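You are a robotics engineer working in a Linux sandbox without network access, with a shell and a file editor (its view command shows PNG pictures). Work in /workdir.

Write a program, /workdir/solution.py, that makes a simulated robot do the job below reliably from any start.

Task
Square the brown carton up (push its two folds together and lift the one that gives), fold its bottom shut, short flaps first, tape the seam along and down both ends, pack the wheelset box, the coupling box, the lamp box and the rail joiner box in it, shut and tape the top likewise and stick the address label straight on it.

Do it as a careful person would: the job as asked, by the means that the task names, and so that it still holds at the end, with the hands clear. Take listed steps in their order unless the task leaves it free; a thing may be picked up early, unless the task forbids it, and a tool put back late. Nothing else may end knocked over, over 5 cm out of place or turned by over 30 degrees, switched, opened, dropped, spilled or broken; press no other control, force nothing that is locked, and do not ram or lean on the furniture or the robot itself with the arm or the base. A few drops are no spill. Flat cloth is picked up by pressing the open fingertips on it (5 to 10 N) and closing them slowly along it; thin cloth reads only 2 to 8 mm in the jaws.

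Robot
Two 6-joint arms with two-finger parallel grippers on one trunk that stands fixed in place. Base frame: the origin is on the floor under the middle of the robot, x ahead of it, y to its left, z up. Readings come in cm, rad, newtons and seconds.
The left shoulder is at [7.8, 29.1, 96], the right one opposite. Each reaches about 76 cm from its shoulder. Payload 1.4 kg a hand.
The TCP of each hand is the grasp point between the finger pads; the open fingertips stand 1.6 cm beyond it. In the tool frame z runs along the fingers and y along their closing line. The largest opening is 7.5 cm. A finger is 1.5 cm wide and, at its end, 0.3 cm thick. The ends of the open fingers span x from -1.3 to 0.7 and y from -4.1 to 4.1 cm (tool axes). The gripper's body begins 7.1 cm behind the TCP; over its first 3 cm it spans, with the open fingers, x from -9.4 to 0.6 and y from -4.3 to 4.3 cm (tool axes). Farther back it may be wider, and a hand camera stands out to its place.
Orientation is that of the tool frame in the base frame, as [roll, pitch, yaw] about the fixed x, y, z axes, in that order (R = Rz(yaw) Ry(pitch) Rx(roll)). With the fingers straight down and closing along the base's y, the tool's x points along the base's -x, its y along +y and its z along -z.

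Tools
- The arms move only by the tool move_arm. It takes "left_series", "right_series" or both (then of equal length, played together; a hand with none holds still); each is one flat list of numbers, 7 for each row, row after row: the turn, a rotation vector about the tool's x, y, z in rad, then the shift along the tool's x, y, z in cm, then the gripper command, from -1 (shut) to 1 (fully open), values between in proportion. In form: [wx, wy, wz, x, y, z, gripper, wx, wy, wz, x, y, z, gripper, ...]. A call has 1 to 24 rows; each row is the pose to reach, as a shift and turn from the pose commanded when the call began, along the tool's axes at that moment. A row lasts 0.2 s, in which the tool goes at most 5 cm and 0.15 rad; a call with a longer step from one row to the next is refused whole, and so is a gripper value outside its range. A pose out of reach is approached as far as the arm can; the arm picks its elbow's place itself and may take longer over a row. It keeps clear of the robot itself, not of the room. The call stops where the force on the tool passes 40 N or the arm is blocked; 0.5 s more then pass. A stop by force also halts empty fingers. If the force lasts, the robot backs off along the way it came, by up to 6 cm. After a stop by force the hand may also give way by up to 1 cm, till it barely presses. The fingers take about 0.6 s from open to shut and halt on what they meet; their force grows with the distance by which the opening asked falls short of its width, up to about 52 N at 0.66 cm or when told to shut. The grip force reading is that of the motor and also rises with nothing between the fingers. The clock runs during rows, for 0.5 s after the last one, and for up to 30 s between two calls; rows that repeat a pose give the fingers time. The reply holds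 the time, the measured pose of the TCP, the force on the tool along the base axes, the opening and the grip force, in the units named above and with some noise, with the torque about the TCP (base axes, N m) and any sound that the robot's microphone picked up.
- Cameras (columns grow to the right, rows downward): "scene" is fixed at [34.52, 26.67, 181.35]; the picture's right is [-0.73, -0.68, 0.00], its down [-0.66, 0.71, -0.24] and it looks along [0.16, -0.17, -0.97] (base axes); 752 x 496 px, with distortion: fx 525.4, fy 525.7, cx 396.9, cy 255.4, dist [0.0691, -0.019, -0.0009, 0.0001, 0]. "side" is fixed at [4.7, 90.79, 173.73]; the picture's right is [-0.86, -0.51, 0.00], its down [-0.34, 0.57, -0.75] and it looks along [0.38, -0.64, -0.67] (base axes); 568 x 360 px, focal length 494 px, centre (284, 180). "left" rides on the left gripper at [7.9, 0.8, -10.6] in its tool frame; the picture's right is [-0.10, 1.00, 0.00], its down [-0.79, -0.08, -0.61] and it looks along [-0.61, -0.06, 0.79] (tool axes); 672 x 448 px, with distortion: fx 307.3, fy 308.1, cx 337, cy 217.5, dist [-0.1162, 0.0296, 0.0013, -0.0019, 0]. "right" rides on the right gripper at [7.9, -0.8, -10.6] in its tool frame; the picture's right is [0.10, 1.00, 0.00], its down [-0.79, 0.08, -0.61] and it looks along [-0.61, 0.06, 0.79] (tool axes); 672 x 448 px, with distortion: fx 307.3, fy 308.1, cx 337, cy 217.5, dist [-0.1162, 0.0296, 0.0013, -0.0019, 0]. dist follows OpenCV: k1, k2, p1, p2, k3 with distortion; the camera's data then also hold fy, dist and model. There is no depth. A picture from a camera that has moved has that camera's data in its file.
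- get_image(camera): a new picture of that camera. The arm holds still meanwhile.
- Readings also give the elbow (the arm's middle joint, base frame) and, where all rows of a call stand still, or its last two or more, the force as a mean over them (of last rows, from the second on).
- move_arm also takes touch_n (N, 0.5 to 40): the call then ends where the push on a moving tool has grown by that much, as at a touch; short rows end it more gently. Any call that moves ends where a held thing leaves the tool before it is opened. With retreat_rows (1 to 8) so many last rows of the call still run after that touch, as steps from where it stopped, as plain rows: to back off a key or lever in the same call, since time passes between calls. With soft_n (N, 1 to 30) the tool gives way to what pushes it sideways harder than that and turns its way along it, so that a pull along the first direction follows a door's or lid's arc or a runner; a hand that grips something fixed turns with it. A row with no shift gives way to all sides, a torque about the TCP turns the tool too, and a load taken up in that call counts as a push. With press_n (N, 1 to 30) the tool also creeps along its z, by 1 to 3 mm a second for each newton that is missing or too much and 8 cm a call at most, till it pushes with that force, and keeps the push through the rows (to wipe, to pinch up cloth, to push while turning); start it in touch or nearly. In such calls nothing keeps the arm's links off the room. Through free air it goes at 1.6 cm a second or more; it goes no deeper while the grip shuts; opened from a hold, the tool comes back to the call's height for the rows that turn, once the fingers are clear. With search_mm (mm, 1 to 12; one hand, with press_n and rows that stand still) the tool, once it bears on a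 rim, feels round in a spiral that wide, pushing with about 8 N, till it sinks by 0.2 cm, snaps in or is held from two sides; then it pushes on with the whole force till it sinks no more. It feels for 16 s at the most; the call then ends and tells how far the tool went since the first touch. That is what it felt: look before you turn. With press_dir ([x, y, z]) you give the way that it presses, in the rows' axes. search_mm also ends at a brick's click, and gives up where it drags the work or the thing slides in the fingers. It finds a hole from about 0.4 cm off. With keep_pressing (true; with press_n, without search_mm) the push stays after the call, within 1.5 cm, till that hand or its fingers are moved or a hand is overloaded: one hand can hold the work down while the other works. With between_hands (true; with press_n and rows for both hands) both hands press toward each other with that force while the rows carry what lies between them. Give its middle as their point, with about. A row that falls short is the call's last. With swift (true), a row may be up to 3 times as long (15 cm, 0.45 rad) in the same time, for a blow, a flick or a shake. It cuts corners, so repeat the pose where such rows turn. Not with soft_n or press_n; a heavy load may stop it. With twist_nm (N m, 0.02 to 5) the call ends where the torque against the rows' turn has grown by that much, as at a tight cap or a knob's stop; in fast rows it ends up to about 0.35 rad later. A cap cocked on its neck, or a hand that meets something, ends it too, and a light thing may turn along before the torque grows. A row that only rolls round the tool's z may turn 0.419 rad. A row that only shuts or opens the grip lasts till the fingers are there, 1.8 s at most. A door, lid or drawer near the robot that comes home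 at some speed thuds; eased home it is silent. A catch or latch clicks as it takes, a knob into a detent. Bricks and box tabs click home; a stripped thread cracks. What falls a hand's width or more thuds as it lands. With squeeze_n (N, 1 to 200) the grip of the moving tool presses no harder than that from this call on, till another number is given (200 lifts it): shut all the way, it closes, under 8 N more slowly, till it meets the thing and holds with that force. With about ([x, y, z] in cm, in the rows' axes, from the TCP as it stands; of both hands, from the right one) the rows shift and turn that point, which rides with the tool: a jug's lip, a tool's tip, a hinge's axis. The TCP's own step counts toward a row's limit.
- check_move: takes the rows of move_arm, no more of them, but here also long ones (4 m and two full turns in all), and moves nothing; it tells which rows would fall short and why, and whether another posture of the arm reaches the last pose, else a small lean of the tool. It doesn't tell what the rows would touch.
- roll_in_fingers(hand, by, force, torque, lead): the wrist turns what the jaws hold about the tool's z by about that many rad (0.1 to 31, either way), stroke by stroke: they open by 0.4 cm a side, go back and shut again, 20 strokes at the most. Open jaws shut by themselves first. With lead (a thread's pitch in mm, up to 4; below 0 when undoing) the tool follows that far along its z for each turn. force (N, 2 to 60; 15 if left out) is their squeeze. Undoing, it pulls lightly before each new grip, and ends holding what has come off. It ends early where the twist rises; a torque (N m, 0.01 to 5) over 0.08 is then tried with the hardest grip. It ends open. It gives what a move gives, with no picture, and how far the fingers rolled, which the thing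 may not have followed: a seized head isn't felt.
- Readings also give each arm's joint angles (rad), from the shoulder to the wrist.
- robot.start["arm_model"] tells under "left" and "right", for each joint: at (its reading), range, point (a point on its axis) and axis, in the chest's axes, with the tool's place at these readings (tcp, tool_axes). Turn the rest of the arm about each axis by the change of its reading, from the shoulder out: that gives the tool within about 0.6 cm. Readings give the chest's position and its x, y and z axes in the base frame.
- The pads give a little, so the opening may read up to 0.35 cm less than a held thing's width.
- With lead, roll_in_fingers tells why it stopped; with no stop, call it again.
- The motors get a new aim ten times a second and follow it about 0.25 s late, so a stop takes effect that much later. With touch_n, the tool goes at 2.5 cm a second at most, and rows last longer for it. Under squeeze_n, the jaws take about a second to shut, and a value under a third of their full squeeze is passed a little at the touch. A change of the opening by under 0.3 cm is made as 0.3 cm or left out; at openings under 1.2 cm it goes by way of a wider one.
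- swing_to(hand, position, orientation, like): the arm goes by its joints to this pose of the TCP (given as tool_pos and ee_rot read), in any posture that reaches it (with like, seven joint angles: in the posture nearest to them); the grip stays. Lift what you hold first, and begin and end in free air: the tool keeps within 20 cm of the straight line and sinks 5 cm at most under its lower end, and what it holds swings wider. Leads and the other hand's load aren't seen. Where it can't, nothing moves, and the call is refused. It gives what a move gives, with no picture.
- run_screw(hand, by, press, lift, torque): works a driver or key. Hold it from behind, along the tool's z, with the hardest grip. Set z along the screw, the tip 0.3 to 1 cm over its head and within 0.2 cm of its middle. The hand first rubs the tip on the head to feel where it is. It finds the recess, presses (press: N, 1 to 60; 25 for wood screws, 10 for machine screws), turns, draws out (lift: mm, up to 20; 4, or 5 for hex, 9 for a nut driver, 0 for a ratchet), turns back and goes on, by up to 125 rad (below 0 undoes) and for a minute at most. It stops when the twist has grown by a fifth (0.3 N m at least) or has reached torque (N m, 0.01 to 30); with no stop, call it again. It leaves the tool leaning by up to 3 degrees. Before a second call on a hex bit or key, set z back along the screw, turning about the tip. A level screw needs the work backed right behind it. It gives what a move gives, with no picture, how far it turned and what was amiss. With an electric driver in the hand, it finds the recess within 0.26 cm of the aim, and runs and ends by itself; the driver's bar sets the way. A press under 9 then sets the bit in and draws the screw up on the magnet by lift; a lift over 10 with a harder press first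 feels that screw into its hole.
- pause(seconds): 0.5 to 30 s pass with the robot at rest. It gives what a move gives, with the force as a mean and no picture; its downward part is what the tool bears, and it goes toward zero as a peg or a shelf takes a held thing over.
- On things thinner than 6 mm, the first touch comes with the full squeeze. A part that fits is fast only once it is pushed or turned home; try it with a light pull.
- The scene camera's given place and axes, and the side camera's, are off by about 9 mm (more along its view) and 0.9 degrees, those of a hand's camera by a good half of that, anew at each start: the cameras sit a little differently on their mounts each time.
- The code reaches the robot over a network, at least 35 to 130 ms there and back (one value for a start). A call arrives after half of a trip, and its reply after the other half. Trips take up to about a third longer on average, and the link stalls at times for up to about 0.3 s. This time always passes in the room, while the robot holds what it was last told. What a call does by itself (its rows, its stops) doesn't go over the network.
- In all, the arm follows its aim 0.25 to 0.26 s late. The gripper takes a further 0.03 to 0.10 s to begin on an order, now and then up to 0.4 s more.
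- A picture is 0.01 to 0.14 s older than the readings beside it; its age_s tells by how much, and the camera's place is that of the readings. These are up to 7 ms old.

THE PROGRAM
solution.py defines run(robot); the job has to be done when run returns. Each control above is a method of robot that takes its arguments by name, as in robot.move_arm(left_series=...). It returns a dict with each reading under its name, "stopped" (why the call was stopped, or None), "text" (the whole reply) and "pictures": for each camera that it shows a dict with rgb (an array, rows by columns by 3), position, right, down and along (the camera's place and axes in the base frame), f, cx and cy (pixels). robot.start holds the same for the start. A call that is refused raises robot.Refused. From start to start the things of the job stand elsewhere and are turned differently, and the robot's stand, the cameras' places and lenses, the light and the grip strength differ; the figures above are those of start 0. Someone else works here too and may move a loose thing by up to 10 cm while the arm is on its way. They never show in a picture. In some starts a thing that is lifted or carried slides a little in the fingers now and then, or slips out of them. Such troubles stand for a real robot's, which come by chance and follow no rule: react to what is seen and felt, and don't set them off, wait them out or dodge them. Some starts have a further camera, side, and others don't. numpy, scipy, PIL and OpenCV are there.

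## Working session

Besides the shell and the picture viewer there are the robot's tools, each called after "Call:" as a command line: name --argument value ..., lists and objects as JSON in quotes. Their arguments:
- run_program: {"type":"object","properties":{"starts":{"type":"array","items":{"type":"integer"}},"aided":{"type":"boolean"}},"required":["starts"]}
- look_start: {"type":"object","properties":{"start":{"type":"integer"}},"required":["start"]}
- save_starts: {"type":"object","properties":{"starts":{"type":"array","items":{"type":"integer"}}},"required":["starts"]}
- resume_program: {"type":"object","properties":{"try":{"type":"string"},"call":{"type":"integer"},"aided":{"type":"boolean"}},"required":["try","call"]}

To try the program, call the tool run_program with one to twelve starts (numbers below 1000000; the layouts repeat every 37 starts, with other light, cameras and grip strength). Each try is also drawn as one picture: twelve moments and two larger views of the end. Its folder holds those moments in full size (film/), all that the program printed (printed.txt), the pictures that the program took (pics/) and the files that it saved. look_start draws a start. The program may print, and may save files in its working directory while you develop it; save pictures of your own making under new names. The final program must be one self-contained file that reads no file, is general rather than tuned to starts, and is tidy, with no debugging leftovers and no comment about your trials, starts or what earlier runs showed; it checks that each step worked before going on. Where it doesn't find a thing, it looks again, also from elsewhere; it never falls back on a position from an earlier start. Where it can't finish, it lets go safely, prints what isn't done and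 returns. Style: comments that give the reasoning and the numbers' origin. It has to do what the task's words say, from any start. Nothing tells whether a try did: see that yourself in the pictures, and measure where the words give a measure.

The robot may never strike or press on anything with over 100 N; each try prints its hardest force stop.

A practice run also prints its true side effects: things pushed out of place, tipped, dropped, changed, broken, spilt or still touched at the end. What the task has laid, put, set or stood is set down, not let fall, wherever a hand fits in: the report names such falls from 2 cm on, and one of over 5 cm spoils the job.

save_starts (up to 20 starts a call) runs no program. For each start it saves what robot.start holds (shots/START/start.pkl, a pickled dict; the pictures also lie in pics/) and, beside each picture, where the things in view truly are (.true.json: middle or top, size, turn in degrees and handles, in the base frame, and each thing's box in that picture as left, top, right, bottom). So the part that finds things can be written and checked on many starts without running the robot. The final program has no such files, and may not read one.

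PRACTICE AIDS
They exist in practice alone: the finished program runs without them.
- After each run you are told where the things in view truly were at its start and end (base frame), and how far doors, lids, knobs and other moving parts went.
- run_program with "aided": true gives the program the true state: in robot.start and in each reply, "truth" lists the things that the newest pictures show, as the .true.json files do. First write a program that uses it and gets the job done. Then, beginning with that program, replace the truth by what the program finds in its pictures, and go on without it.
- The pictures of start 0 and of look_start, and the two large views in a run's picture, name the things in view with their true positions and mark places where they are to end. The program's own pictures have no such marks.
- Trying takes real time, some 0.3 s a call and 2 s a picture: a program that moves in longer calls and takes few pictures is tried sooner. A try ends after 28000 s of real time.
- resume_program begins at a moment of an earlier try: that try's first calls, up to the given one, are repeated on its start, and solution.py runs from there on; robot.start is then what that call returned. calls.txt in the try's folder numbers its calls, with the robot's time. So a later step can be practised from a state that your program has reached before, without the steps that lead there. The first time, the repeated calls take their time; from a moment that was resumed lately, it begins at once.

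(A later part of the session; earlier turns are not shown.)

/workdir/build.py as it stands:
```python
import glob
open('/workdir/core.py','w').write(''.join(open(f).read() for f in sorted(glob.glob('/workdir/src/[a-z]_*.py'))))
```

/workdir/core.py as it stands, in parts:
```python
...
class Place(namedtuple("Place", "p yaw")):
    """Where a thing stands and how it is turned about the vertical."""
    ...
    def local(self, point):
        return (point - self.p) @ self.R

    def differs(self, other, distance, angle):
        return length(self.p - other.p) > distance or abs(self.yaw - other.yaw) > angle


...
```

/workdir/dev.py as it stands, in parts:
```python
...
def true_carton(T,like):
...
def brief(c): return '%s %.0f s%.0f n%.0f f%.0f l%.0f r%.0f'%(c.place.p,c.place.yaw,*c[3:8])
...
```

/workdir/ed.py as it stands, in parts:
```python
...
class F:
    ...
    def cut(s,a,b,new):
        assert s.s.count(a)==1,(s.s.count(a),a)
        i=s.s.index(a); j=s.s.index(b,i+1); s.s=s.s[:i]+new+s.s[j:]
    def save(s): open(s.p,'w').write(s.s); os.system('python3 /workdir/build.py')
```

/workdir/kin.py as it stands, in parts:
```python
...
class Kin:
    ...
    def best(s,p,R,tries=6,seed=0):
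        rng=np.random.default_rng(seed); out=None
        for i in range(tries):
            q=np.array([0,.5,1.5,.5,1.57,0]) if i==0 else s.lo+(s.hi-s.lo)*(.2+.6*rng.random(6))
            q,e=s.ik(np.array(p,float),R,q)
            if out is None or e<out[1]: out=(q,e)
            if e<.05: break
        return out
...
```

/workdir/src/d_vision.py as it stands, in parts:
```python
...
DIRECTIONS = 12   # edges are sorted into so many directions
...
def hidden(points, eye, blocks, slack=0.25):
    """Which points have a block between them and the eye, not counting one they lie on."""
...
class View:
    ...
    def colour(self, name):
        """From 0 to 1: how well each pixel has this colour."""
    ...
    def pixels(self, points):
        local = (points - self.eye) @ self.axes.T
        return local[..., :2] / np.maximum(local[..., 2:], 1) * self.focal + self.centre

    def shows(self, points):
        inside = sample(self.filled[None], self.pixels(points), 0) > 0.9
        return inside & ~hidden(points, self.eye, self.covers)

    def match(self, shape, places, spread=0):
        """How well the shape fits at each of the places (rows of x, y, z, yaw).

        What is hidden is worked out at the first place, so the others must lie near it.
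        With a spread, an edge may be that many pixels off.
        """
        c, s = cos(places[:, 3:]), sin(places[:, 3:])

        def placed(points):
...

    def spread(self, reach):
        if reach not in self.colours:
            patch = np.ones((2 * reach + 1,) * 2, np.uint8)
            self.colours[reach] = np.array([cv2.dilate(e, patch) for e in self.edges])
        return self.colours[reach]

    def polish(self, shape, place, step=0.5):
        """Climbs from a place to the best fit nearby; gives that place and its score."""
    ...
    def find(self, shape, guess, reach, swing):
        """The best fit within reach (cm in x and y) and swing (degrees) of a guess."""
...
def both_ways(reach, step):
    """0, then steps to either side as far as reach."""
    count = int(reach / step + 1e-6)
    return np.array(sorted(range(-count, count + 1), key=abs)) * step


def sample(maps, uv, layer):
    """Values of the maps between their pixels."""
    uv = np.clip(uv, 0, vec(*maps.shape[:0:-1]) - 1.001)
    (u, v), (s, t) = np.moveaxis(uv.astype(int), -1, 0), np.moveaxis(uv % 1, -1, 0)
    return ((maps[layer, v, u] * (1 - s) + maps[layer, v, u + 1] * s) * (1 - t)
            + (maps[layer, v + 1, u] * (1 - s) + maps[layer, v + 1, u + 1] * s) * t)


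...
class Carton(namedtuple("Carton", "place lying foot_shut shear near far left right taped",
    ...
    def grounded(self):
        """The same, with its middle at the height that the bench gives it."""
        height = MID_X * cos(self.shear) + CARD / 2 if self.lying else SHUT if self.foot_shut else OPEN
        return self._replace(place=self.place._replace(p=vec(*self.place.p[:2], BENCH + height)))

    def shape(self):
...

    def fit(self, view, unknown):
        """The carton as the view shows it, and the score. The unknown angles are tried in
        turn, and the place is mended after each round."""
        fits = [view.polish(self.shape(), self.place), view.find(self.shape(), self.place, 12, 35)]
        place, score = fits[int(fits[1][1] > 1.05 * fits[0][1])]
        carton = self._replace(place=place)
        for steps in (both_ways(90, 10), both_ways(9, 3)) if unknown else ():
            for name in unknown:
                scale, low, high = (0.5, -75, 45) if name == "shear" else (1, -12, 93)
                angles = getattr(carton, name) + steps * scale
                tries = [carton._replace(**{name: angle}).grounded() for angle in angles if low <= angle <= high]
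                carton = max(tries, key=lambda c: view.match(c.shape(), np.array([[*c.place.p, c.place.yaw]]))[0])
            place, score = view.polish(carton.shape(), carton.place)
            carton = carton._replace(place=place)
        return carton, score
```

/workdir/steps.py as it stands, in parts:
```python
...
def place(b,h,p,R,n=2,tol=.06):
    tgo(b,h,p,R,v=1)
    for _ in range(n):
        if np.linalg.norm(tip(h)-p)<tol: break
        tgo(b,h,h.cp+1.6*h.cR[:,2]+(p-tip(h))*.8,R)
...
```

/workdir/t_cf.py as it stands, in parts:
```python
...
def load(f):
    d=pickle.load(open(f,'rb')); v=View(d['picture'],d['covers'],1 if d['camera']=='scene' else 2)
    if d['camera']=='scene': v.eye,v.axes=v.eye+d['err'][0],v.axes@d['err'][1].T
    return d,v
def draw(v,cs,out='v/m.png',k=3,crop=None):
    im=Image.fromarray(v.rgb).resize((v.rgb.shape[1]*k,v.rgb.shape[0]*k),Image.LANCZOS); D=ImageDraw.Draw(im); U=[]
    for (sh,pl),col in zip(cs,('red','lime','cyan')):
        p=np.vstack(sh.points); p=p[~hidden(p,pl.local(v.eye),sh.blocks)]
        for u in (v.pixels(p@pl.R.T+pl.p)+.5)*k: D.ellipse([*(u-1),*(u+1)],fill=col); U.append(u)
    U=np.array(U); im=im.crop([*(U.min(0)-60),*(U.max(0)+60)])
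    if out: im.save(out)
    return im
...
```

```bash
cd /workdir; cat dev.py; cat t_cf.py t_cf2.py t_cf3.py; cat tr.py; cat ed.py; ls runs | tail -15; ls runs/075_start31
```

```text
"""Development harness: checkpoints, truth comparison, optional truth override."""
import os, pickle, time, traceback, numpy as np
import core
from core import *
np.set_printoptions(precision=1,suppress=True,linewidth=200)
class Tap:
    "counts calls, keeps the newest truth"
    def __init__(s,robot): s.r=robot; s.start=robot.start; s.n=0; s.T={}; s.fresh={}; s.t=robot.start.get('t',0); s.last=robot.start; s.take(robot.start)
    def take(s,r):
        t=r.get('truth')
        if t is not None:
            things={x['name'].replace('brown carton ',''):x for x in (t.get('things',[]) if isinstance(t,dict) else t)}
            s.T.update(things); s.fresh=things
        if 'left_tool_pos' in r: s.last=r; s.t=r['t']
    def __getattr__(s,k):
        f=getattr(s.r,k)
        if k=='Refused': return f
        def call(**kw):
            r=f(**kw); s.n+=1; s.take(r)
            if k=='get_image': s.pic=r['pictures'][kw['camera']]
            else:
                odd=[l[:110] for l in r['text'].split('\n') if not l.startswith(('t:','left_','right_','chest','heard: rip','heard: snap','stops so far')) and 'joints allow' not in l and l.strip()]
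                if odd: print('   !!',s.n,odd)
            return r
        return call
def true_carton(T,like):
    "Carton from the listed parts, in the attitude of `like`"
    ang=lambda n:T[n]['now'] if n in T else None
    th=next((T[n]['now'] for n in('left wall','right wall') if n in T),None)
    if th is None: th=180-T['back wall']['now'] if 'back wall' in T else 90
    u,v,w=Y,Z,X; d=-u*cos(th)+v*sin(th); P=[];W=[]
    mids={'front':-d*MID_X,'back':d*MID_X,'left':u*MID_Y,'right':-u*MID_Y}
    for k,m in mids.items():
        n='brown carton' if k=='front' else k+' wall'
        if n in T: P.append(m); W.append(T[n]['centre'])
        for e,sg in(('bottom',-1),('top',1)):
            n=f'{k} {e} flap'
            if n in T: P.append(m+w*sg*(4.6 if k in('front','back') else 4.25)); W.append(T[n]['pivot'])
    if len(P)<3: return None
    P,W=np.array(P),np.array(W,float); R=Rotation.align_vectors(W-W.mean(0),P-P.mean(0))[0].as_matrix(); c=W.mean(0)-R@P.mean(0)
    yaw=bearing(R@u)-90; Q=rz(yaw); own=Q@ry(-90) if like.lying else Q
    e='top' if like.foot_shut else 'bottom'; sg=1 if e=='top' else -1
    tilt=np.degrees(np.arccos(np.clip((R@w*sg)@own[:,2],-1,1))); bk=(R@v)@own[:,0]>0
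    f=lambda k,old:T.get(f'{k} {e} flap',{'now':np.nan})['now']
    return Carton(Place(c,yaw),like.lying,like.foot_shut,(th-90)*(1 if bk else -1),f('front' if bk else 'back',like.near),f('back' if bk else 'front',like.far),f('left',like.left),f('right',like.right)),tilt
def brief(c): return '%s %.0f s%.0f n%.0f f%.0f l%.0f r%.0f'%(c.place.p,c.place.yaw,*c[3:8])
TRUE={'board':'spares board','label':'address label','gun':'red tape gun','flat carton':'brown carton'}
class Dev(Job):
    override=False; verbose=True
    def look(s,camera='scene'):
        v=super().look(camera); r=s.robot
        pickle.dump(dict(n=r.n,camera=camera,picture=r.pic,truth=r.fresh,covers=v.covers,err=s.scene_error,carton=s.carton,places=dict(s.places),stage=getattr(s,'stage',''),by=traceback.extract_stack()[-2].name,
                         hands={h.name:(h.tip,h.R,h.width) for h in s.rig.hands}),open('look_%03d.pkl'%r.n,'wb'))
        return v
    def note(s,name,place):
        super().note(name,place); t=s.robot.fresh.get(TRUE.get(name,name))
        if t and s.verbose and traceback.extract_stack()[-2].name=='spot':
            p=t['handles'][0] if name=='gun' else t['centre']; print('   ',name,place.p[:2],round(place.yaw),'err',(place.p-p)[:2])
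    def see_carton(s,*unknown):
        like=s.carton
        try: super().see_carton(*unknown); like=s.carton
        except Snag as e:
            if not s.override: raise
            print('   VISION',e)
        t=true_carton(s.robot.fresh,like)
        if t:
            print('   ',s.robot.n,'true',brief(t[0]),'tilt %.0f'%t[1],'| err',(s.carton.place.p-t[0].place.p)[:2],'%.0f'%(s.carton.place.yaw-t[0].place.yaw),*['%s%+.0f'%(k[0],getattr(s.carton,k)-getattr(t[0],k)) for k in unknown])
            if s.override:
                if t[1]>12: raise Snag('wrong attitude')
                if s.carton.place.differs(t[0].grounded().place,.8,3): s.note_carton(s.carton._replace(place=t[0].place))
                s.note_carton(s.carton._replace(**{k:getattr(t[0],k) for k in unknown if np.isfinite(getattr(t[0],k))}))
LOG=[]
def _send(rig,goals,_orig=Rig.send,**kw):
    h0=Counter(rig.heard)
    try: return _orig(rig,goals,**kw)
    finally:
        tap=rig.robot
        if isinstance(tap,Tap):
            by=[f for f in traceback.extract_stack()[:-1] if f.name not in('move','go','shift','grip','follow','fold','stroke','squeeze','settle')]
            rec=dict(n=tap.n,by=f'{by[-1].name}:{by[-1].lineno}',heard=dict(rig.heard-h0),T=dict(tap.fresh),t=tap.t,carton=getattr(rig,'job',None) and rig.job.carton,
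                hands={h.name[0]:dict(goal=goals[h][-1] if h in goals else None,p=h.p,R=h.R,tip=h.tip,cmd=h.command,w=h.width,F=vec(*tap.last[h.name+'_ft_force'])) for h in rig.hands})
            with open('trace.pkl','ab') as f: pickle.dump(rec,f)
Rig.send=_send
def key(r): return np.r_[r['t']*.2,r['left_tool_pos'],r['right_tool_pos']]
def go(robot,cls=Dev,until=None,first=None):
    tap=Tap(robot); job=cls(tap); k0=0; t0=time.time()
    if robot.start['t']>0:
        f=min(os.listdir('/workdir/ck'),key=lambda f:length(vec(*map(float,f[:-4].split('_')))-key(robot.start))-1e-10*(os.path.getmtime('/workdir/ck/'+f)-1.79e9))
        k0,tap.n,d=pickle.load(open('/workdir/ck/'+f,'rb')); d['robot']=d['rig'].robot=tap; job.__dict__.update(d)
    job.rig.job=job
    for h in job.rig.hands:
        if not hasattr(h,'holds'): h.take(None,(),None)
    for k,(name,step) in enumerate(job.steps()):
        if k<k0: continue
        if k==until: break
        if k>k0:
            job.rig.pause(.5); job.rig.robot=job.rig.job=None; d={a:b for a,b in job.__dict__.items() if a!='robot'}
            pickle.dump((k,tap.n,d),open('/workdir/ck/'+'_'.join('%.2f'%x for x in key(tap.last))+'.pkl','wb')); job.rig.robot=tap; job.rig.job=job
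        print(f'[{k}] call {tap.n} t{tap.t:.0f} {name}'); job.stage=name
        try: job.attempt(step) if hasattr(job,'attempt') else step()
        except Exception as e:
            print('FAILED at call',tap.n,repr(e),[f'{f.name}:{f.lineno}' for f in traceback.extract_tb(e.__traceback__)[1:]])
            if hasattr(job,'give_up'): job.give_up()
            job.look(); job.look('left'); job.look('right')
            t=job.carton and true_carton(tap.T,job.carton)
            if t: print('true',brief(t[0]),t[1])
            break
    print('end call',tap.n,'t',tap.t,'real %.0f s'%(time.time()-t0))
"carton fits on saved looks: t_cf.py glob..."
import sys,glob,pickle; from dev import *
from PIL import Image,ImageDraw
def load(f):
    d=pickle.load(open(f,'rb')); v=View(d['picture'],d['covers'],1 if d['camera']=='scene' else 2)
    if d['camera']=='scene': v.eye,v.axes=v.eye+d['err'][0],v.axes@d['err'][1].T
    return d,v
def draw(v,cs,out='v/m.png',k=3,crop=None):
    im=Image.fromarray(v.rgb).resize((v.rgb.shape[1]*k,v.rgb.shape[0]*k),Image.LANCZOS); D=ImageDraw.Draw(im); U=[]
    for (sh,pl),col in zip(cs,('red','lime','cyan')):
        p=np.vstack(sh.points); p=p[~hidden(p,pl.local(v.eye),sh.blocks)]
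        for u in (v.pixels(p@pl.R.T+pl.p)+.5)*k: D.ellipse([*(u-1),*(u+1)],fill=col); U.append(u)
    U=np.array(U); im=im.crop([*(U.min(0)-60),*(U.max(0)+60)])
    if out: im.save(out)
    return im
if __name__=='__main__':
  d,v=load('runs/073_start31/look_215.pkl'); c=d['carton']; t=true_carton(d['truth'],c)[0]
  for taped in (False,True):
    c=c._replace(taped=taped); f,s=c.fit(v,(),3,10); print(taped,brief(f),s,v.polish(c.shape(),t.place))
  draw(v,[(c.shape(),f.place),(c.shape(),t.place)])
from t_cf import *
fs=[f for g in sys.argv[1:] for f in sorted(glob.glob('runs/'+g+'.pkl'))]; ims=[]
for f in fs:
    d,v=load(f); c=d['carton']
    if d['camera']!='scene' or c is None or d['by'] not in('see_carton','approach'): continue
    t=true_carton(d['truth'],c)
    if not t or t[1]>10: continue
    t=t[0]; c=c._replace(**{k:getattr(t,k) for k in('near','far','left','right','shear') if np.isfinite(getattr(t,k))})
    if f[5:8] in('072','073') and c.near>85 and d['n']>207: c=c._replace(taped=True)
    t0=time.time(); ok,s0=v.polish(c.shape(),t.grounded().place); a,s=c.fit(v,(),3,10); t1=time.time()-t0; b,s2=c.fit(v,(),13,40)
    bad=[x.place.differs(t.grounded().place,.8,3) for x in(a,b)]
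    print(f[5:8],d['n'],d['by'][:3],'L' if c.lying else 'S','F' if c.foot_shut else '-','true %.2f'%s0,'near %.2f'%s,'far %.2f'%s2,(a.place.p-t.place.p)[:2],'BAD' if bad[0] else '','BADFAR' if bad[1] else '')
    if bad[0] or bad[1]: ims.append(draw(v,[(c.shape(),(a if bad[0] else b).place),(c.shape(),t.place)],None,2))
if ims:
    ims=ims[:4]; m=Image.new('RGB',(sum(i.width for i in ims),max(i.height for i in ims))); x=0
    for i in ims: m.paste(i,(x,0)); x+=i.width
    m.save('v/m.png')
from t_cf import *
rng=np.random.default_rng(0)
for f in [f for g in sys.argv[1:] for f in sorted(glob.glob('runs/'+g+'.pkl'))]:
    d,v=load(f); c=d['carton']
    if d['camera']!='scene' or c is None or d['by'] not in('see_carton','approach'): continue
    t=true_carton(d['truth'],c)
    if not t or t[1]>10: continue
    t=t[0].grounded()
    if f[5:8] in('072','073') and c.near>85 and d['n']>207: c=c._replace(taped=True)
    sh=c.shape(); p0,s0=v.polish(sh,t.place); W=[]
    for k in range(25):
        a=rng.uniform(0,360); g=Place(t.place.p+rng.uniform(2.5,10)*vec(cos(a),sin(a),0),t.place.yaw+rng.normal()*3)
        p,s=v.polish(sh,g)
        if not p.differs(g,.8,3): W.append(s)
    a,s=c._replace(place=t.place).fit(v,(),13,40)
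    print(f[5:8],d['n'],d['by'][:3],'true %.2f'%s0,(p0.p-t.place.p)[:2],'wrong',np.sort(W)[::-1][:3]*100,'far','BAD %.2f'%s if a.place.differs(t.place,.8,3) else 'ok')
"tr.py FIRST LAST [run] : the trace of a try; positions in the frame of the carton as the program believed it"
import sys,glob,pickle; from dev import *
d=sorted(glob.glob('runs/'+(sys.argv[3] if len(sys.argv)>3 else '')+'*'))[-1]; a,b=int(sys.argv[1]),int(sys.argv[2]); f=open(d+'/trace.pkl','rb')
fm=lambda v,k=1:'('+','.join('%.*f'%(k,x) for x in v)+')'
while True:
    try: r=pickle.load(f)
    except EOFError: break
    if not a<=r['n']<=b: continue
    c=r['carton']; P=c.place if c else Place(NOTHING,0); out=[]
    for k,h in r['hands'].items():
        g=h['goal']
        if g is not None: out.append(f"{k.upper()}{fm(P.local(h['p']))} e{fm((h['p']-g.p)@P.R)} r{fm(np.degrees(rotvec(h['R']@g.R.T))@P.R,0)} F{fm(h['F']@P.R,0)}"+(' w%.2f'%h['w'] if h['w']>.1 else ''))
    t=true_carton(r['T'],c or Carton(P,True,False))
    if t: t,tilt=t; out.append('| '+fm(P.local(t.place.p))+' y%.0f s%.0f n%.0f f%.0f l%.0f r%.0f'%(t.place.yaw-P.yaw,*t[3:8])+(' tilt%.0f'%tilt if tilt>1.5 else ''))
    print(r['n'],r['by'],*out,*[f'{k}{v}' for k,v in r['heard'].items()])
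"tiny editing helper: from ed import *; f=F('src/e_job.py'); f.rep(a,b); f.cut(a,b,new); f.save()"
import os
class F:
    def __init__(s,p='src/e_job.py'): s.p='/workdir/'+p; s.s=open(s.p).read()
    def rep(s,a,b,n=1):
        assert s.s.count(a)==n or n==0 and a in s.s,(s.s.count(a),a)
        s.s=s.s.replace(a,b)
    def cut(s,a,b,new):
        assert s.s.count(a)==1,(s.s.count(a),a)
        i=s.s.index(a); j=s.s.index(b,i+1); s.s=s.s[:i]+new+s.s[j:]
    def save(s): open(s.p,'w').write(s.s); os.system('python3 /workdir/build.py')
061_start31
062_start31
063_start31
064_start31
065_start31
066_start31
067_start31
068_start31
069_start31
070_start31
071_start31
072_start31
073_start31
074_start31
075_start31
calls.txt
film
film.png
look_292.pkl
look_306.pkl
look_309.pkl
look_312.pkl
look_313.pkl
look_314.pkl
look_316.pkl
look_329.pkl
look_332.pkl
look_337.pkl
look_346.pkl
look_347.pkl
look_350.pkl
look_363.pkl
look_366.pkl
look_371.pkl
look_382.pkl
look_383.pkl
look_386.pkl
look_399.pkl
look_402.pkl
look_407.pkl
look_418.pkl
look_419.pkl
look_423.pkl
look_435.pkl
look_438.pkl
look_445.pkl
look_449.pkl
look_464.pkl
look_467.pkl
look_482.pkl
look_485.pkl
look_490.pkl
look_506.pkl
look_509.pkl
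look_522.pkl
look_524.pkl
look_529.pkl
look_552.pkl
look_558.pkl
look_561.pkl
look_574.pkl
look_577.pkl
look_590.pkl
look_591.pkl
look_592.pkl
pics
printed.txt
solution.py
trace.pkl
```

```bash
cd /workdir; cat > t_cf4.py <<'E'
"carton fits with unknown angles on saved looks"
from t_cf import *
fs=[f for g in sys.argv[1:] for f in sorted(glob.glob('runs/'+g+'.pkl'))]; ims=[]
for f in fs:
    d,v=load(f); c=d['carton']
    if d['camera']!='scene' or c is None or d['by'] not in('see_carton',): continue
    t=true_carton(d['truth'],c)
    if not t or t[1]>10: continue
    t=t[0]; known=[k for k in('near','far','left','right','shear') if np.isfinite(getattr(t,k))]
    if f[5:8] in('072','073','074') and c.near>85 and d['n']>207 and not c.foot_shut: c=c._replace(taped=True)
    ct=c._replace(place=t.place,**{k:getattr(t,k) for k in known}).grounded()
    ok,s0=v.polish(ct.shape(),ct.place)
    t0=time.time(); a,s=c.fit(v,('shear','near','far','left','right')); t1=time.time()-t0
    err=[getattr(a,k)-getattr(t,k) for k in('shear','near','far','left','right')]
    bad=a.place.differs(ct.place,.8,3) or np.nanmax(np.abs(err))>12
    print(f[5:8],d['n'],'L' if c.lying else 'S','F' if c.foot_shut else '-','true %.2f fit %.2f'%(s0,s),(a.place.p-t.place.p)[:2],'%.0f'%(a.place.yaw-t.place.yaw),'ang',vec(*t[3:8]).round(),'err',vec(*err).round(),'%.1fs'%t1,'BAD' if bad else '')
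E
python3 t_cf4.py '07[2345]*/look_*'
```

```text
072 78 S - true 0.82 fit 0.81 [0.1 0.3] -1 ang [ 2. -0. nan -1. nan] err [ 0.  0. nan  1. nan] 4.7s 
072 93 S - true 0.81 fit 0.79 [0.1 0.4] -1 ang [ 3. -0. nan -1. nan] err [-1.  0. nan  1. nan] 4.4s 
072 103 S - true 0.82 fit 0.83 [-0.   0.1] -1 ang [ 1. -0. nan 81. nan] err [ 0.  0. nan  5. nan] 3.5s 
072 118 S - true 0.83 fit 0.84 [0.  0.1] -0 ang [ 2. -0. nan 81. nan] err [-1.  0. nan  3. nan] 3.3s 
072 137 S - true 0.76 fit 0.79 [0.2 0.2] 0 ang [ 2. -0. nan 88. nan] err [-0. -2. nan  3. nan] 3.4s 
072 149 S - true 0.61 fit 0.76 [-0.   0.1] -0 ang [ 1. 39. nan 87. nan] err [ 0.  2. nan  4. nan] 3.4s 
072 178 S - true 0.36 fit 0.50 [0.1 0.3] -0 ang [ 1. 90. 90. 90. 90.] err [  1. -14.  -0. -73.   0.] 3.2s BAD
073 178 S - true 0.37 fit 0.51 [0.1 0.4] -0 ang [ 0. 90. 90. 90. 90.] err [  1. -14.  -0. -73.   0.] 3.2s BAD
073 215 S - true 0.40 fit 0.49 [-0.2 -0.3] -0 ang [ 0. 90. nan 90. nan] err [  1. -57.  nan  -3.  nan] 3.5s BAD
073 233 L F true 0.43 fit 0.89 [0.1 0.1] -1 ang [-0.  1.  2.  0. -0.] err [ 0. 92. -5. -0.  0.] 1.6s BAD
073 250 S F true 0.80 fit 0.82 [-0.1 -0.1] 1 ang [-0.  1.  2.  0. nan] err [-1. -1.  1. -3. nan] 2.3s 
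073 283 S F true 0.80 fit 0.83 [-0.3 -0.1] -0 ang [-0.  1.  2.  0. nan] err [-1.  2. -2. -3. nan] 2.3s 
073 321 S F true 0.79 fit 0.78 [0.1 0. ] -2 ang [-0.  1. -0.  0. nan] err [ 0. -1.  0. -0. nan] 2.1s 
073 356 S F true 0.79 fit 0.78 [0.1 0.1] -0 ang [-0.  1. -0.  0. nan] err [ 0. -1.  0. -0. nan] 2.0s 
073 389 S F true 0.81 fit 0.81 [-0.1 -0.1] 1 ang [-0.  1.  2.  0. nan] err [ 0.  2.  1. -0. nan] 2.1s 
073 404 S F true 0.80 fit 0.82 [-0.2 -0. ] -0 ang [-0.  1. nan  0. nan] err [ 0.  2. nan -0. nan] 2.3s 
073 414 S F true 0.84 fit 0.84 [-0. -0.] 0 ang [-0.  1. nan 74. nan] err [ 0. -1. nan -0. nan] 1.8s 
073 434 S F true 0.65 fit 0.84 [-0. -0.] 1 ang [ 1.  1. nan 74. nan] err [-1. -1. nan  0. nan] 1.8s 
074 276 S F true 0.69 fit 0.70 [0.2 0. ] -4 ang [-0.  1.  2.  0. -0.] err [ 0. -1. -2. 90.  0.] 2.1s BAD
074 289 S F true 0.80 fit 0.82 [-0.1 -0.1] 1 ang [-0.  1.  2.  0. nan] err [-1. -1.  1. -3. nan] 2.1s 
075 313 S F true 0.79 fit 0.81 [-0.3 -0.1] -0 ang [-0.  1.  2.  0. nan] err [ 0.  2. -2. -0. nan] 2.0s 
075 347 S F true 0.81 fit 0.82 [-0.3 -0. ] 0 ang [-0.  1.  2.  0. nan] err [-1.  2. -2. -3. nan] 2.0s 
075 383 S F true 0.82 fit 0.82 [-0.2 -0.1] 0 ang [-0.  1. -0.  0. nan] err [ 0.  2.  0. -3. nan] 2.1s 
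075 419 S F true 0.80 fit 0.81 [-0.1 -0.2] 0 ang [-0.  1. -0.  0.  0.] err [ 0.  2.  0. -3.  3.] 2.0s 
075 435 S F true 0.79 fit 0.81 [-0.3 -0.1] -0 ang [-0.  1. nan  0. nan] err [ 0.  2. nan -3. nan] 2.2s 
075 445 S F true 0.85 fit 0.87 [-0.2  0. ] -0 ang [-0.  1. nan 74. nan] err [ 0. -1. nan -0. nan] 1.7s 
075 464 S F true 0.58 fit 0.74 [-1.5  0.6] -1 ang [-0.  0. nan 74. nan] err [ 0. 93. nan  0. nan] 1.8s BAD
075 482 S F true 0.77 fit 0.77 [ 0.1 -0.1] 1 ang [-0. -1. nan 85. nan] err [ 0. 94. nan -1. nan] 1.7s BAD
075 506 S F true 0.77 fit 0.78 [0. 0.] -0 ang [-0. -1. nan 81. nan] err [ 0. -2. nan -1. nan] 1.5s 
075 522 S F true 0.82 fit 0.83 [-0.2  0. ] -0 ang [-0. -1. nan 81. nan] err [ 0.  1. nan  2. nan] 1.7s 
```

```bash
cd /workdir; cat > t_x.py <<'E'
from t_cf import *
ims=[]
for f in ('runs/075_start31/look_464.pkl','runs/075_start31/look_482.pkl','runs/073_start31/look_233.pkl','runs/073_start31/look_215.pkl'):
    d,v=load(f); c=d['carton']; t=true_carton(d['truth'],c)[0]
    print(brief(c),'|',brief(t))
    a,s=c.fit(v,('shear','near','far','left','right')); print(brief(a))
    ims.append(draw(v,[(a.shape(),a.place)],None,3))
m=Image.new('RGB',(sum(i.width for i in ims),max(i.height for i in ims))); x=0
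for i in ims: m.paste(i,(x,0)); x+=i.width
m.save('v/m.png')
E
python3 t_x.py
```

```text
[44.6 14.1 84.8] -21 s0 n3 f0 l74 r84 | [45.6 14.3 84.7] -21 s-0 n0 fnan l74 rnan
[44.1 14.8 84.8] -22 s0 n93 f0 l74 r77
[45.5 14.2 84.8] -21 s0 n3 f40 l74 r84 | [45.2 15.  84.7] -23 s-0 n-1 fnan l85 rnan
[45.4 14.9 84.8] -23 s0 n93 f40 l84 r81
[45.  25.  87.6] -22 s0 n0 f0 l0 r0 | [45.6 24.8 87.6] -19 s-0 n1 f2 l0 r-0
[45.7 24.9 87.6] -20 s0 n93 f-3 l0 r0
[47.1 14.1 91.8] -26 s1 n90 f90 l90 r90 | [46.7 13.7 91.9] -24 s0 n90 fnan l90 rnan
[46.6 13.4 91.8] -24 s1 n33 f80 l10 r0
```

View /workdir/v/m.png

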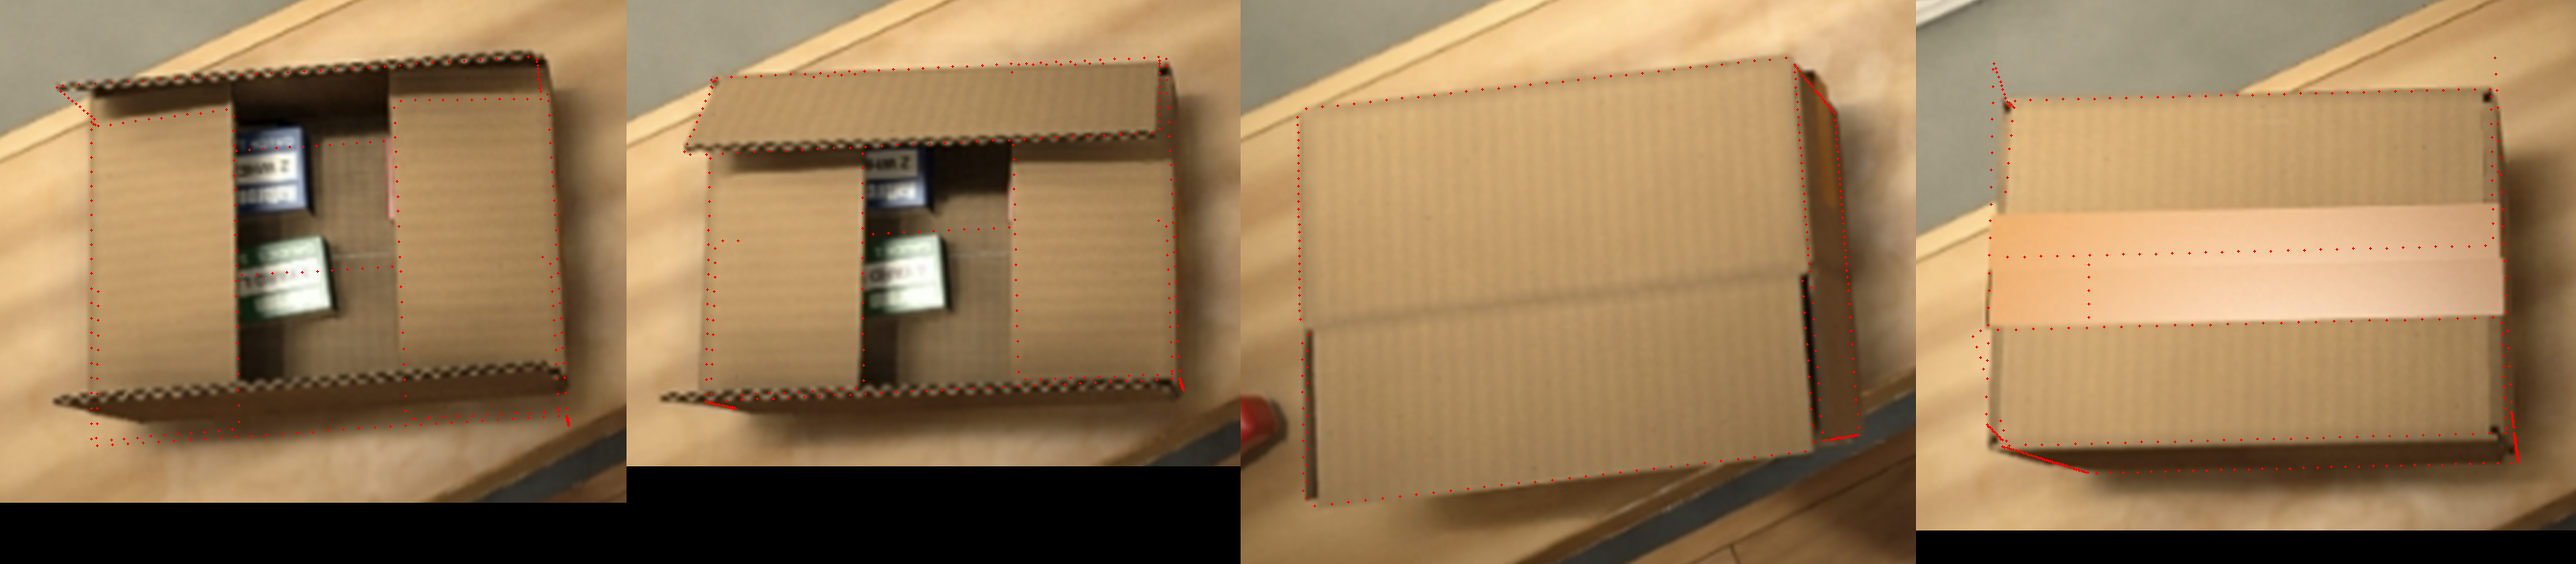

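```bash
cd /workdir; cat > e1.py <<'E'
from ed import *
f=F('src/d_vision.py')
f.cut("    def match(self, shape, places, spread=0):","    def spread(self",'''    def readings(self, shape, places, spread=0):
        """What the maps show on the shape's edges, and then on its spots of each colour, at
        each of the places (rows of x, y, z, yaw); with each, which points are in view.

        What is hidden is worked out at the first place, so the others must lie near it.
        With a spread, an edge may be that many pixels off.
        """
        c, s = cos(places[:, 3:]), sin(places[:, 3:])
        eye = Place(places[0, :3], places[0, 3]).local(self.eye)

        def placed(points):
            x, y, z = points.T
            return np.stack([c * x - s * y, s * x + c * y, z + 0 * c], -1) + places[:, None, :3]

        points, tangents = np.vstack(shape.points), np.vstack(shape.tangents)
        keep = ~hidden(points, eye, shape.blocks)
        points, ahead = placed(points[keep]), placed(points[keep] + tangents[keep] * 0.3)
        uv = self.pixels(points)
        run = self.pixels(ahead) - uv
        direction = np.round(np.arctan2(run[..., 1], run[..., 0]) / np.pi * DIRECTIONS)
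        yield sample(self.spread(spread), uv, direction.astype(int) % DIRECTIONS), self.shows(points[0])
        for name, spots in shape.spots.items():
            spots = placed(spots[~hidden(spots, eye, shape.blocks)])
            yield sample(self.colour(name)[None], self.pixels(spots), 0), self.shows(spots[0])

    def match(self, shape, places, spread=0):
        """How well the shape fits at each of the places. What is covered counts a little
        against a place, or a sliver would fit best."""
        edges, *tints = [(values * clear).sum(-1) / (clear.sum() + 0.15 * (~clear).sum() + 1e-6)
                         for values, clear in self.readings(shape, places, spread)]
        return edges + 0.5 * sum(tints) / max(len(tints), 1)

    def evidence(self, shape, place):
        """For choosing between shapes. It is summed, not averaged: each edge or spot that
        is there counts for a shape, and each that is missing counts against it."""
        edges, *tints = self.readings(shape, np.array([[*place.p, place.yaw]]))
        return (edges[0][0] - 0.15) @ edges[1] + sum(2 * (values[0] - 0.4) @ clear for values, clear in tints)

''')
f.cut("    def fit(self, view, unknown):","        return carton, score",'''    def fit(self, view, unknown):
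        """The carton as the view shows it, and the score. The unknown angles are tried in
        turn, and the place is mended after each round. Left alone, a flap springs back but
        doesn't fold any further."""
        fits = [view.polish(self.shape(), self.place), view.find(self.shape(), self.place, 12, 35)]
        place, score = fits[int(fits[1][1] > 1.05 * fits[0][1])]
        carton = self._replace(place=place)
        for steps in (both_ways(100, 5), both_ways(6, 2)) if unknown and not self.taped else ():
            for name in unknown:
                scale, low, high = (0.7, -75, 45) if name == "shear" else (1, -15, min(getattr(self, name) + 20, 93))
                angles = getattr(carton, name) + steps * scale
                tries = [carton._replace(**{name: angle}).grounded() for angle in angles if low <= angle <= high]
                carton = max(tries, key=lambda c: view.evidence(c.shape(), c.place))
            place, score = view.polish(carton.shape(), carton.place)
            carton = carton._replace(place=place)
''')
f.save()
E
python3 e1.py; python3 t_cf4.py '07[2345]*/look_*' '0[67][016789]*/look_*'
```

```text
072 78 S - true 0.82 fit 0.82 [-0.   0.2] -1 ang [ 2. -0. nan -1. nan] err [ 0.  0. nan -1. nan] 4.9s 
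072 93 S - true 0.81 fit 0.80 [0.1 0.5] -1 ang [ 3. -0. nan -1. nan] err [ 0.  0. nan  1. nan] 4.6s 
072 103 S - true 0.82 fit 0.84 [-0.1  0.1] -1 ang [ 1. -0. nan 81. nan] err [-0.  0. nan  6. nan] 3.7s 
072 118 S - true 0.83 fit 0.84 [0.1 0.2] -0 ang [ 2. -0. nan 81. nan] err [-1.  0. nan  5. nan] 3.5s 
072 137 S - true 0.76 fit 0.77 [-0.   0.2] -0 ang [ 2. -0. nan 88. nan] err [-0.  0. nan  5. nan] 3.6s 
072 149 S - true 0.61 fit 0.76 [-0.1  0.1] -1 ang [ 1. 39. nan 87. nan] err [ 0.  3. nan  5. nan] 3.6s 
072 178 S - true 0.36 fit 0.44 [0.1 0.3] -0 ang [ 1. 90. 90. 90. 90.] err [  1. -10.   2.  -6. -95.] 3.4s BAD
073 178 S - true 0.37 fit 0.45 [-0.1 -0.2] 0 ang [ 0. 90. 90. 90. 90.] err [  1. -14.   2.  -5. -93.] 3.4s BAD
073 215 S - true 0.40 fit 0.39 [-0.   0.1] -0 ang [ 0. 90. nan 90. nan] err [ 1. -0. nan  0. nan] 2.8s 
073 233 L F true 0.43 fit 0.45 [ 0. -0.] -1 ang [-0.  1.  2.  0. -0.] err [ 0. -7. -7. -0.  0.] 1.6s 
073 250 S F true 0.80 fit 0.84 [-0.1 -0. ] 1 ang [-0.  1.  2.  0. nan] err [-1.  1.  0. -2. nan] 2.3s 
073 283 S F true 0.80 fit 0.84 [-0.3 -0. ] -0 ang [-0.  1.  2.  0. nan] err [-1.  3. -2. -2. nan] 2.2s 
073 321 S F true 0.79 fit 0.80 [ 0.1 -0.1] -2 ang [-0.  1. -0.  0. nan] err [ 0. -1.  0. -0. nan] 2.3s 
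073 356 S F true 0.79 fit 0.80 [-0.  0.] 0 ang [-0.  1. -0.  0. nan] err [-1. -1.  0. -0. nan] 2.3s 
073 389 S F true 0.81 fit 0.82 [-0.1 -0.1] 0 ang [-0.  1.  2.  0. nan] err [ 0.  1. -0. -2. nan] 2.0s 
073 404 S F true 0.80 fit 0.83 [-0.2 -0. ] -0 ang [-0.  1. nan  0. nan] err [ 0.  1. nan -2. nan] 2.1s 
073 414 S F true 0.84 fit 0.81 [-0.  -0.1] 0 ang [-0.  1. nan 74. nan] err [ 0. -1. nan -2. nan] 1.9s 
073 434 S F true 0.65 fit 0.80 [-0.2  0.1] -0 ang [ 1.  1. nan 74. nan] err [-1. -2. nan -2. nan] 1.9s 
074 276 S F true 0.69 fit 0.68 [0.3 0. ] -4 ang [-0.  1.  2.  0. -0.] err [ 0. -1.  0. 10.  0.] 2.0s BAD
074 289 S F true 0.80 fit 0.83 [-0.1 -0. ] 1 ang [-0.  1.  2.  0. nan] err [-1.  1.  0. -2. nan] 2.0s 
075 313 S F true 0.79 fit 0.81 [-0.2 -0.1] 1 ang [-0.  1.  2.  0. nan] err [ 0.  1.  0. -2. nan] 1.9s 
075 347 S F true 0.81 fit 0.82 [-0.3 -0.1] 0 ang [-0.  1.  2.  0. nan] err [-1.  2. -2. -3. nan] 1.9s 
075 383 S F true 0.82 fit 0.82 [-0.3 -0.1] -0 ang [-0.  1. -0.  0. nan] err [ 0.  2. -2. -3. nan] 1.9s 
075 419 S F true 0.80 fit 0.81 [-0.2 -0.2] 0 ang [-0.  1. -0.  0.  0.] err [ 0.  2. -2. -3.  3.] 2.0s 
075 435 S F true 0.79 fit 0.82 [-0.2 -0.1] 0 ang [-0.  1. nan  0. nan] err [ 0.  2. nan -3. nan] 2.2s 
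075 445 S F true 0.85 fit 0.85 [-0.2 -0. ] 0 ang [-0.  1. nan 74. nan] err [ 0.  2. nan -1. nan] 2.0s 
075 464 S F true 0.58 fit 0.70 [-1.5  0.4] -1 ang [-0.  0. nan 74. nan] err [ 0. 13. nan -2. nan] 2.0s BAD
075 482 S F true 0.77 fit 0.81 [-0.  -0.1] 0 ang [-0. -1. nan 85. nan] err [ 0. -1. nan -4. nan] 2.0s 
075 506 S F true 0.77 fit 0.82 [-0.1 -0. ] -0 ang [-0. -1. nan 81. nan] err [ 0.  1. nan -1. nan] 1.9s 
075 522 S F true 0.82 fit 0.84 [-0.2  0. ] -0 ang [-0. -1. nan 81. nan] err [ 2.  1. nan -2. nan] 2.0s 
069 58 L - true 0.46 fit 0.47 [0.  0.2] -1 ang [ 1.  0.  0. -0. nan] err [-1. -3.  9.  0. nan] 2.0s 
```

```bash
cd /workdir; cat > e1.py <<'E'
from ed import *
f=F('src/d_vision.py')
i=f.s.index("    def fit(self, view, unknown):")
f.s=f.s[:i]+'''    def limits(self, name):
        """Left alone, a flap springs back but doesn't fold any further. A short flap stays
        down under a long one."""
        if name == "shear":
            return -75, 45
        held = name in ("left", "right") and max(self.near, self.far) > 25
        return 70 if held else -15, min(getattr(self, name) + 20, 93)

    def with_angles(self, view, unknown):
        """Tries the unknown angles in turn, and mends the place after each round."""
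        carton = self
        for steps in both_ways(100, 5), both_ways(6, 2):
            for name in unknown:
                low, high = self.limits(name)
                angles = [a for a in getattr(carton, name) + steps if low <= a <= high]
                carton = max([carton] + [carton._replace(**{name: a}).grounded() for a in angles],
                             key=lambda c: view.evidence(c.shape(), c.place))
            carton = carton._replace(place=view.polish(carton.shape(), carton.place)[0])
        return carton

    def fit(self, view, unknown):
        """The carton as the view shows it, and the score."""
        fits = [view.polish(self.shape(), self.place), view.find(self.shape(), self.place, 12, 35)]
        place = fits[int(fits[1][1] > 1.05 * fits[0][1])][0]
        carton = self._replace(place=place)
        if unknown and not self.taped:
            # From above, a flap's lean can pass for a shift of the whole, so both are tried.
            shifts = ([(0, 0)] + [(1.2, 0), (-1.2, 0)] * ("far" in unknown)
                      + [(0, 1.2), (0, -1.2)] * ("left" in unknown))
            carton = max((self._replace(place=Place(place.at(x, y, 0), place.yaw)).with_angles(view, unknown)
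                          for x, y in shifts), key=lambda c: view.evidence(c.shape(), c.place))
        return carton, view.polish(carton.shape(), carton.place)[1]
'''
f.save()
E
python3 e1.py; python3 t_cf4.py '07[2345]*/look_*' '0[67][016789]*/look_*'
```

```text
072 78 S - true 0.82 fit 0.82 [-0.1  0.1] -1 ang [ 2. -0. nan -1. nan] err [ 1.  0. nan -1. nan] 6.7s 
072 93 S - true 0.81 fit 0.79 [0.1 0.4] -1 ang [ 3. -0. nan -1. nan] err [-1.  0. nan  1. nan] 6.2s 
072 103 S - true 0.82 fit 0.85 [-0.1  0.1] -1 ang [ 1. -0. nan 81. nan] err [ 1.  0. nan  8. nan] 6.0s 
072 118 S - true 0.83 fit 0.84 [0.1 0.2] -0 ang [ 2. -0. nan 81. nan] err [-1.  0. nan  5. nan] 5.9s 
072 137 S - true 0.76 fit 0.77 [-0.   0.2] -0 ang [ 2. -0. nan 88. nan] err [-0.  0. nan  5. nan] 5.6s 
072 149 S - true 0.61 fit 0.76 [-0.1  0.1] -1 ang [ 1. 39. nan 87. nan] err [ 0.  3. nan  5. nan] 6.1s 
072 178 S - true 0.36 fit 0.35 [0.1 0.3] -0 ang [ 1. 90. 90. 90. 90.] err [  1. -10.  -0.  -6.  -4.] 5.9s 
073 178 S - true 0.37 fit 0.35 [0.1 0.3] -1 ang [ 0. 90. 90. 90. 90.] err [  1. -10.  -0.  -7.  -4.] 5.9s 
073 215 S - true 0.40 fit 0.39 [-0.   0.1] -0 ang [ 0. 90. nan 90. nan] err [ 1. -0. nan  0. nan] 2.8s 
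073 233 L F true 0.43 fit 0.45 [ 0. -0.] -1 ang [-0.  1.  2.  0. -0.] err [ 0. -7. -7. -0.  0.] 3.1s 
073 250 S F true 0.80 fit 0.82 [-0.2 -0.1] 1 ang [-0.  1.  2.  0. nan] err [ 0.  1.  0. -2. nan] 4.5s 
073 283 S F true 0.80 fit 0.83 [-0.3  0. ] -0 ang [-0.  1.  2.  0. nan] err [-2.  3. -2. -2. nan] 4.6s 
073 321 S F true 0.79 fit 0.80 [ 0.1 -0.1] -2 ang [-0.  1. -0.  0. nan] err [ 0. -1.  0. -0. nan] 4.6s 
073 356 S F true 0.79 fit 0.79 [-0.  -0.1] 0 ang [-0.  1. -0.  0. nan] err [ 0. -1.  0. -0. nan] 4.2s 
073 389 S F true 0.81 fit 0.82 [-0.1 -0.1] 0 ang [-0.  1.  2.  0. nan] err [ 0.  1. -0. -2. nan] 3.8s 
073 404 S F true 0.80 fit 0.83 [-0.2 -0. ] -0 ang [-0.  1. nan  0. nan] err [ 0.  1. nan -2. nan] 3.8s 
073 414 S F true 0.84 fit 0.81 [-0.  -0.1] 0 ang [-0.  1. nan 74. nan] err [ 0. -1. nan -2. nan] 4.2s 
073 434 S F true 0.65 fit 0.80 [-0.2  0.1] -0 ang [ 1.  1. nan 74. nan] err [-1. -2. nan -2. nan] 3.6s 
074 276 S F true 0.69 fit 0.68 [0.3 0. ] -4 ang [-0.  1.  2.  0. -0.] err [ 0. -1.  0. 10.  0.] 4.1s BAD
074 289 S F true 0.80 fit 0.82 [-0.2 -0.1] 1 ang [-0.  1.  2.  0. nan] err [ 0.  1.  0. -2. nan] 4.2s 
075 313 S F true 0.79 fit 0.81 [-0.2 -0.1] 1 ang [-0.  1.  2.  0. nan] err [ 0.  1.  0. -2. nan] 4.0s 
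075 347 S F true 0.81 fit 0.82 [-0.3 -0.2] 0 ang [-0.  1.  2.  0. nan] err [ 0.  2. -2. -3. nan] 4.0s 
075 383 S F true 0.82 fit 0.82 [-0.3 -0.1] -0 ang [-0.  1. -0.  0. nan] err [ 0.  2. -2. -3. nan] 4.2s 
075 419 S F true 0.80 fit 0.81 [-0.2 -0.2] 0 ang [-0.  1. -0.  0.  0.] err [ 0.  2. -2. -3.  3.] 4.6s 
075 435 S F true 0.79 fit 0.82 [-0.2 -0.1] 0 ang [-0.  1. nan  0. nan] err [ 0.  2. nan -3. nan] 4.9s 
075 445 S F true 0.85 fit 0.85 [-0.2 -0. ] 0 ang [-0.  1. nan 74. nan] err [ 0.  2. nan -1. nan] 5.1s 
075 464 S F true 0.58 fit 0.80 [-0.2 -0.1] 0 ang [-0.  0. nan 74. nan] err [ 0.  3. nan -2. nan] 5.1s 
075 482 S F true 0.77 fit 0.81 [-0.  -0.1] 0 ang [-0. -1. nan 85. nan] err [ 0. -1. nan -4. nan] 4.3s 
075 506 S F true 0.77 fit 0.82 [-0.1 -0. ] -0 ang [-0. -1. nan 81. nan] err [ 0.  1. nan -1. nan] 4.2s 
075 522 S F true 0.82 fit 0.83 [-0.2  0. ] -0 ang [-0. -1. nan 81. nan] err [ 0.  1. nan -0. nan] 4.5s 
069 58 L - true 0.46 fit 0.47 [0.  0.2] -1 ang [ 1.  0.  0. -0. nan] err [-1. -3.  9.  0. nan] 3.9s 
```

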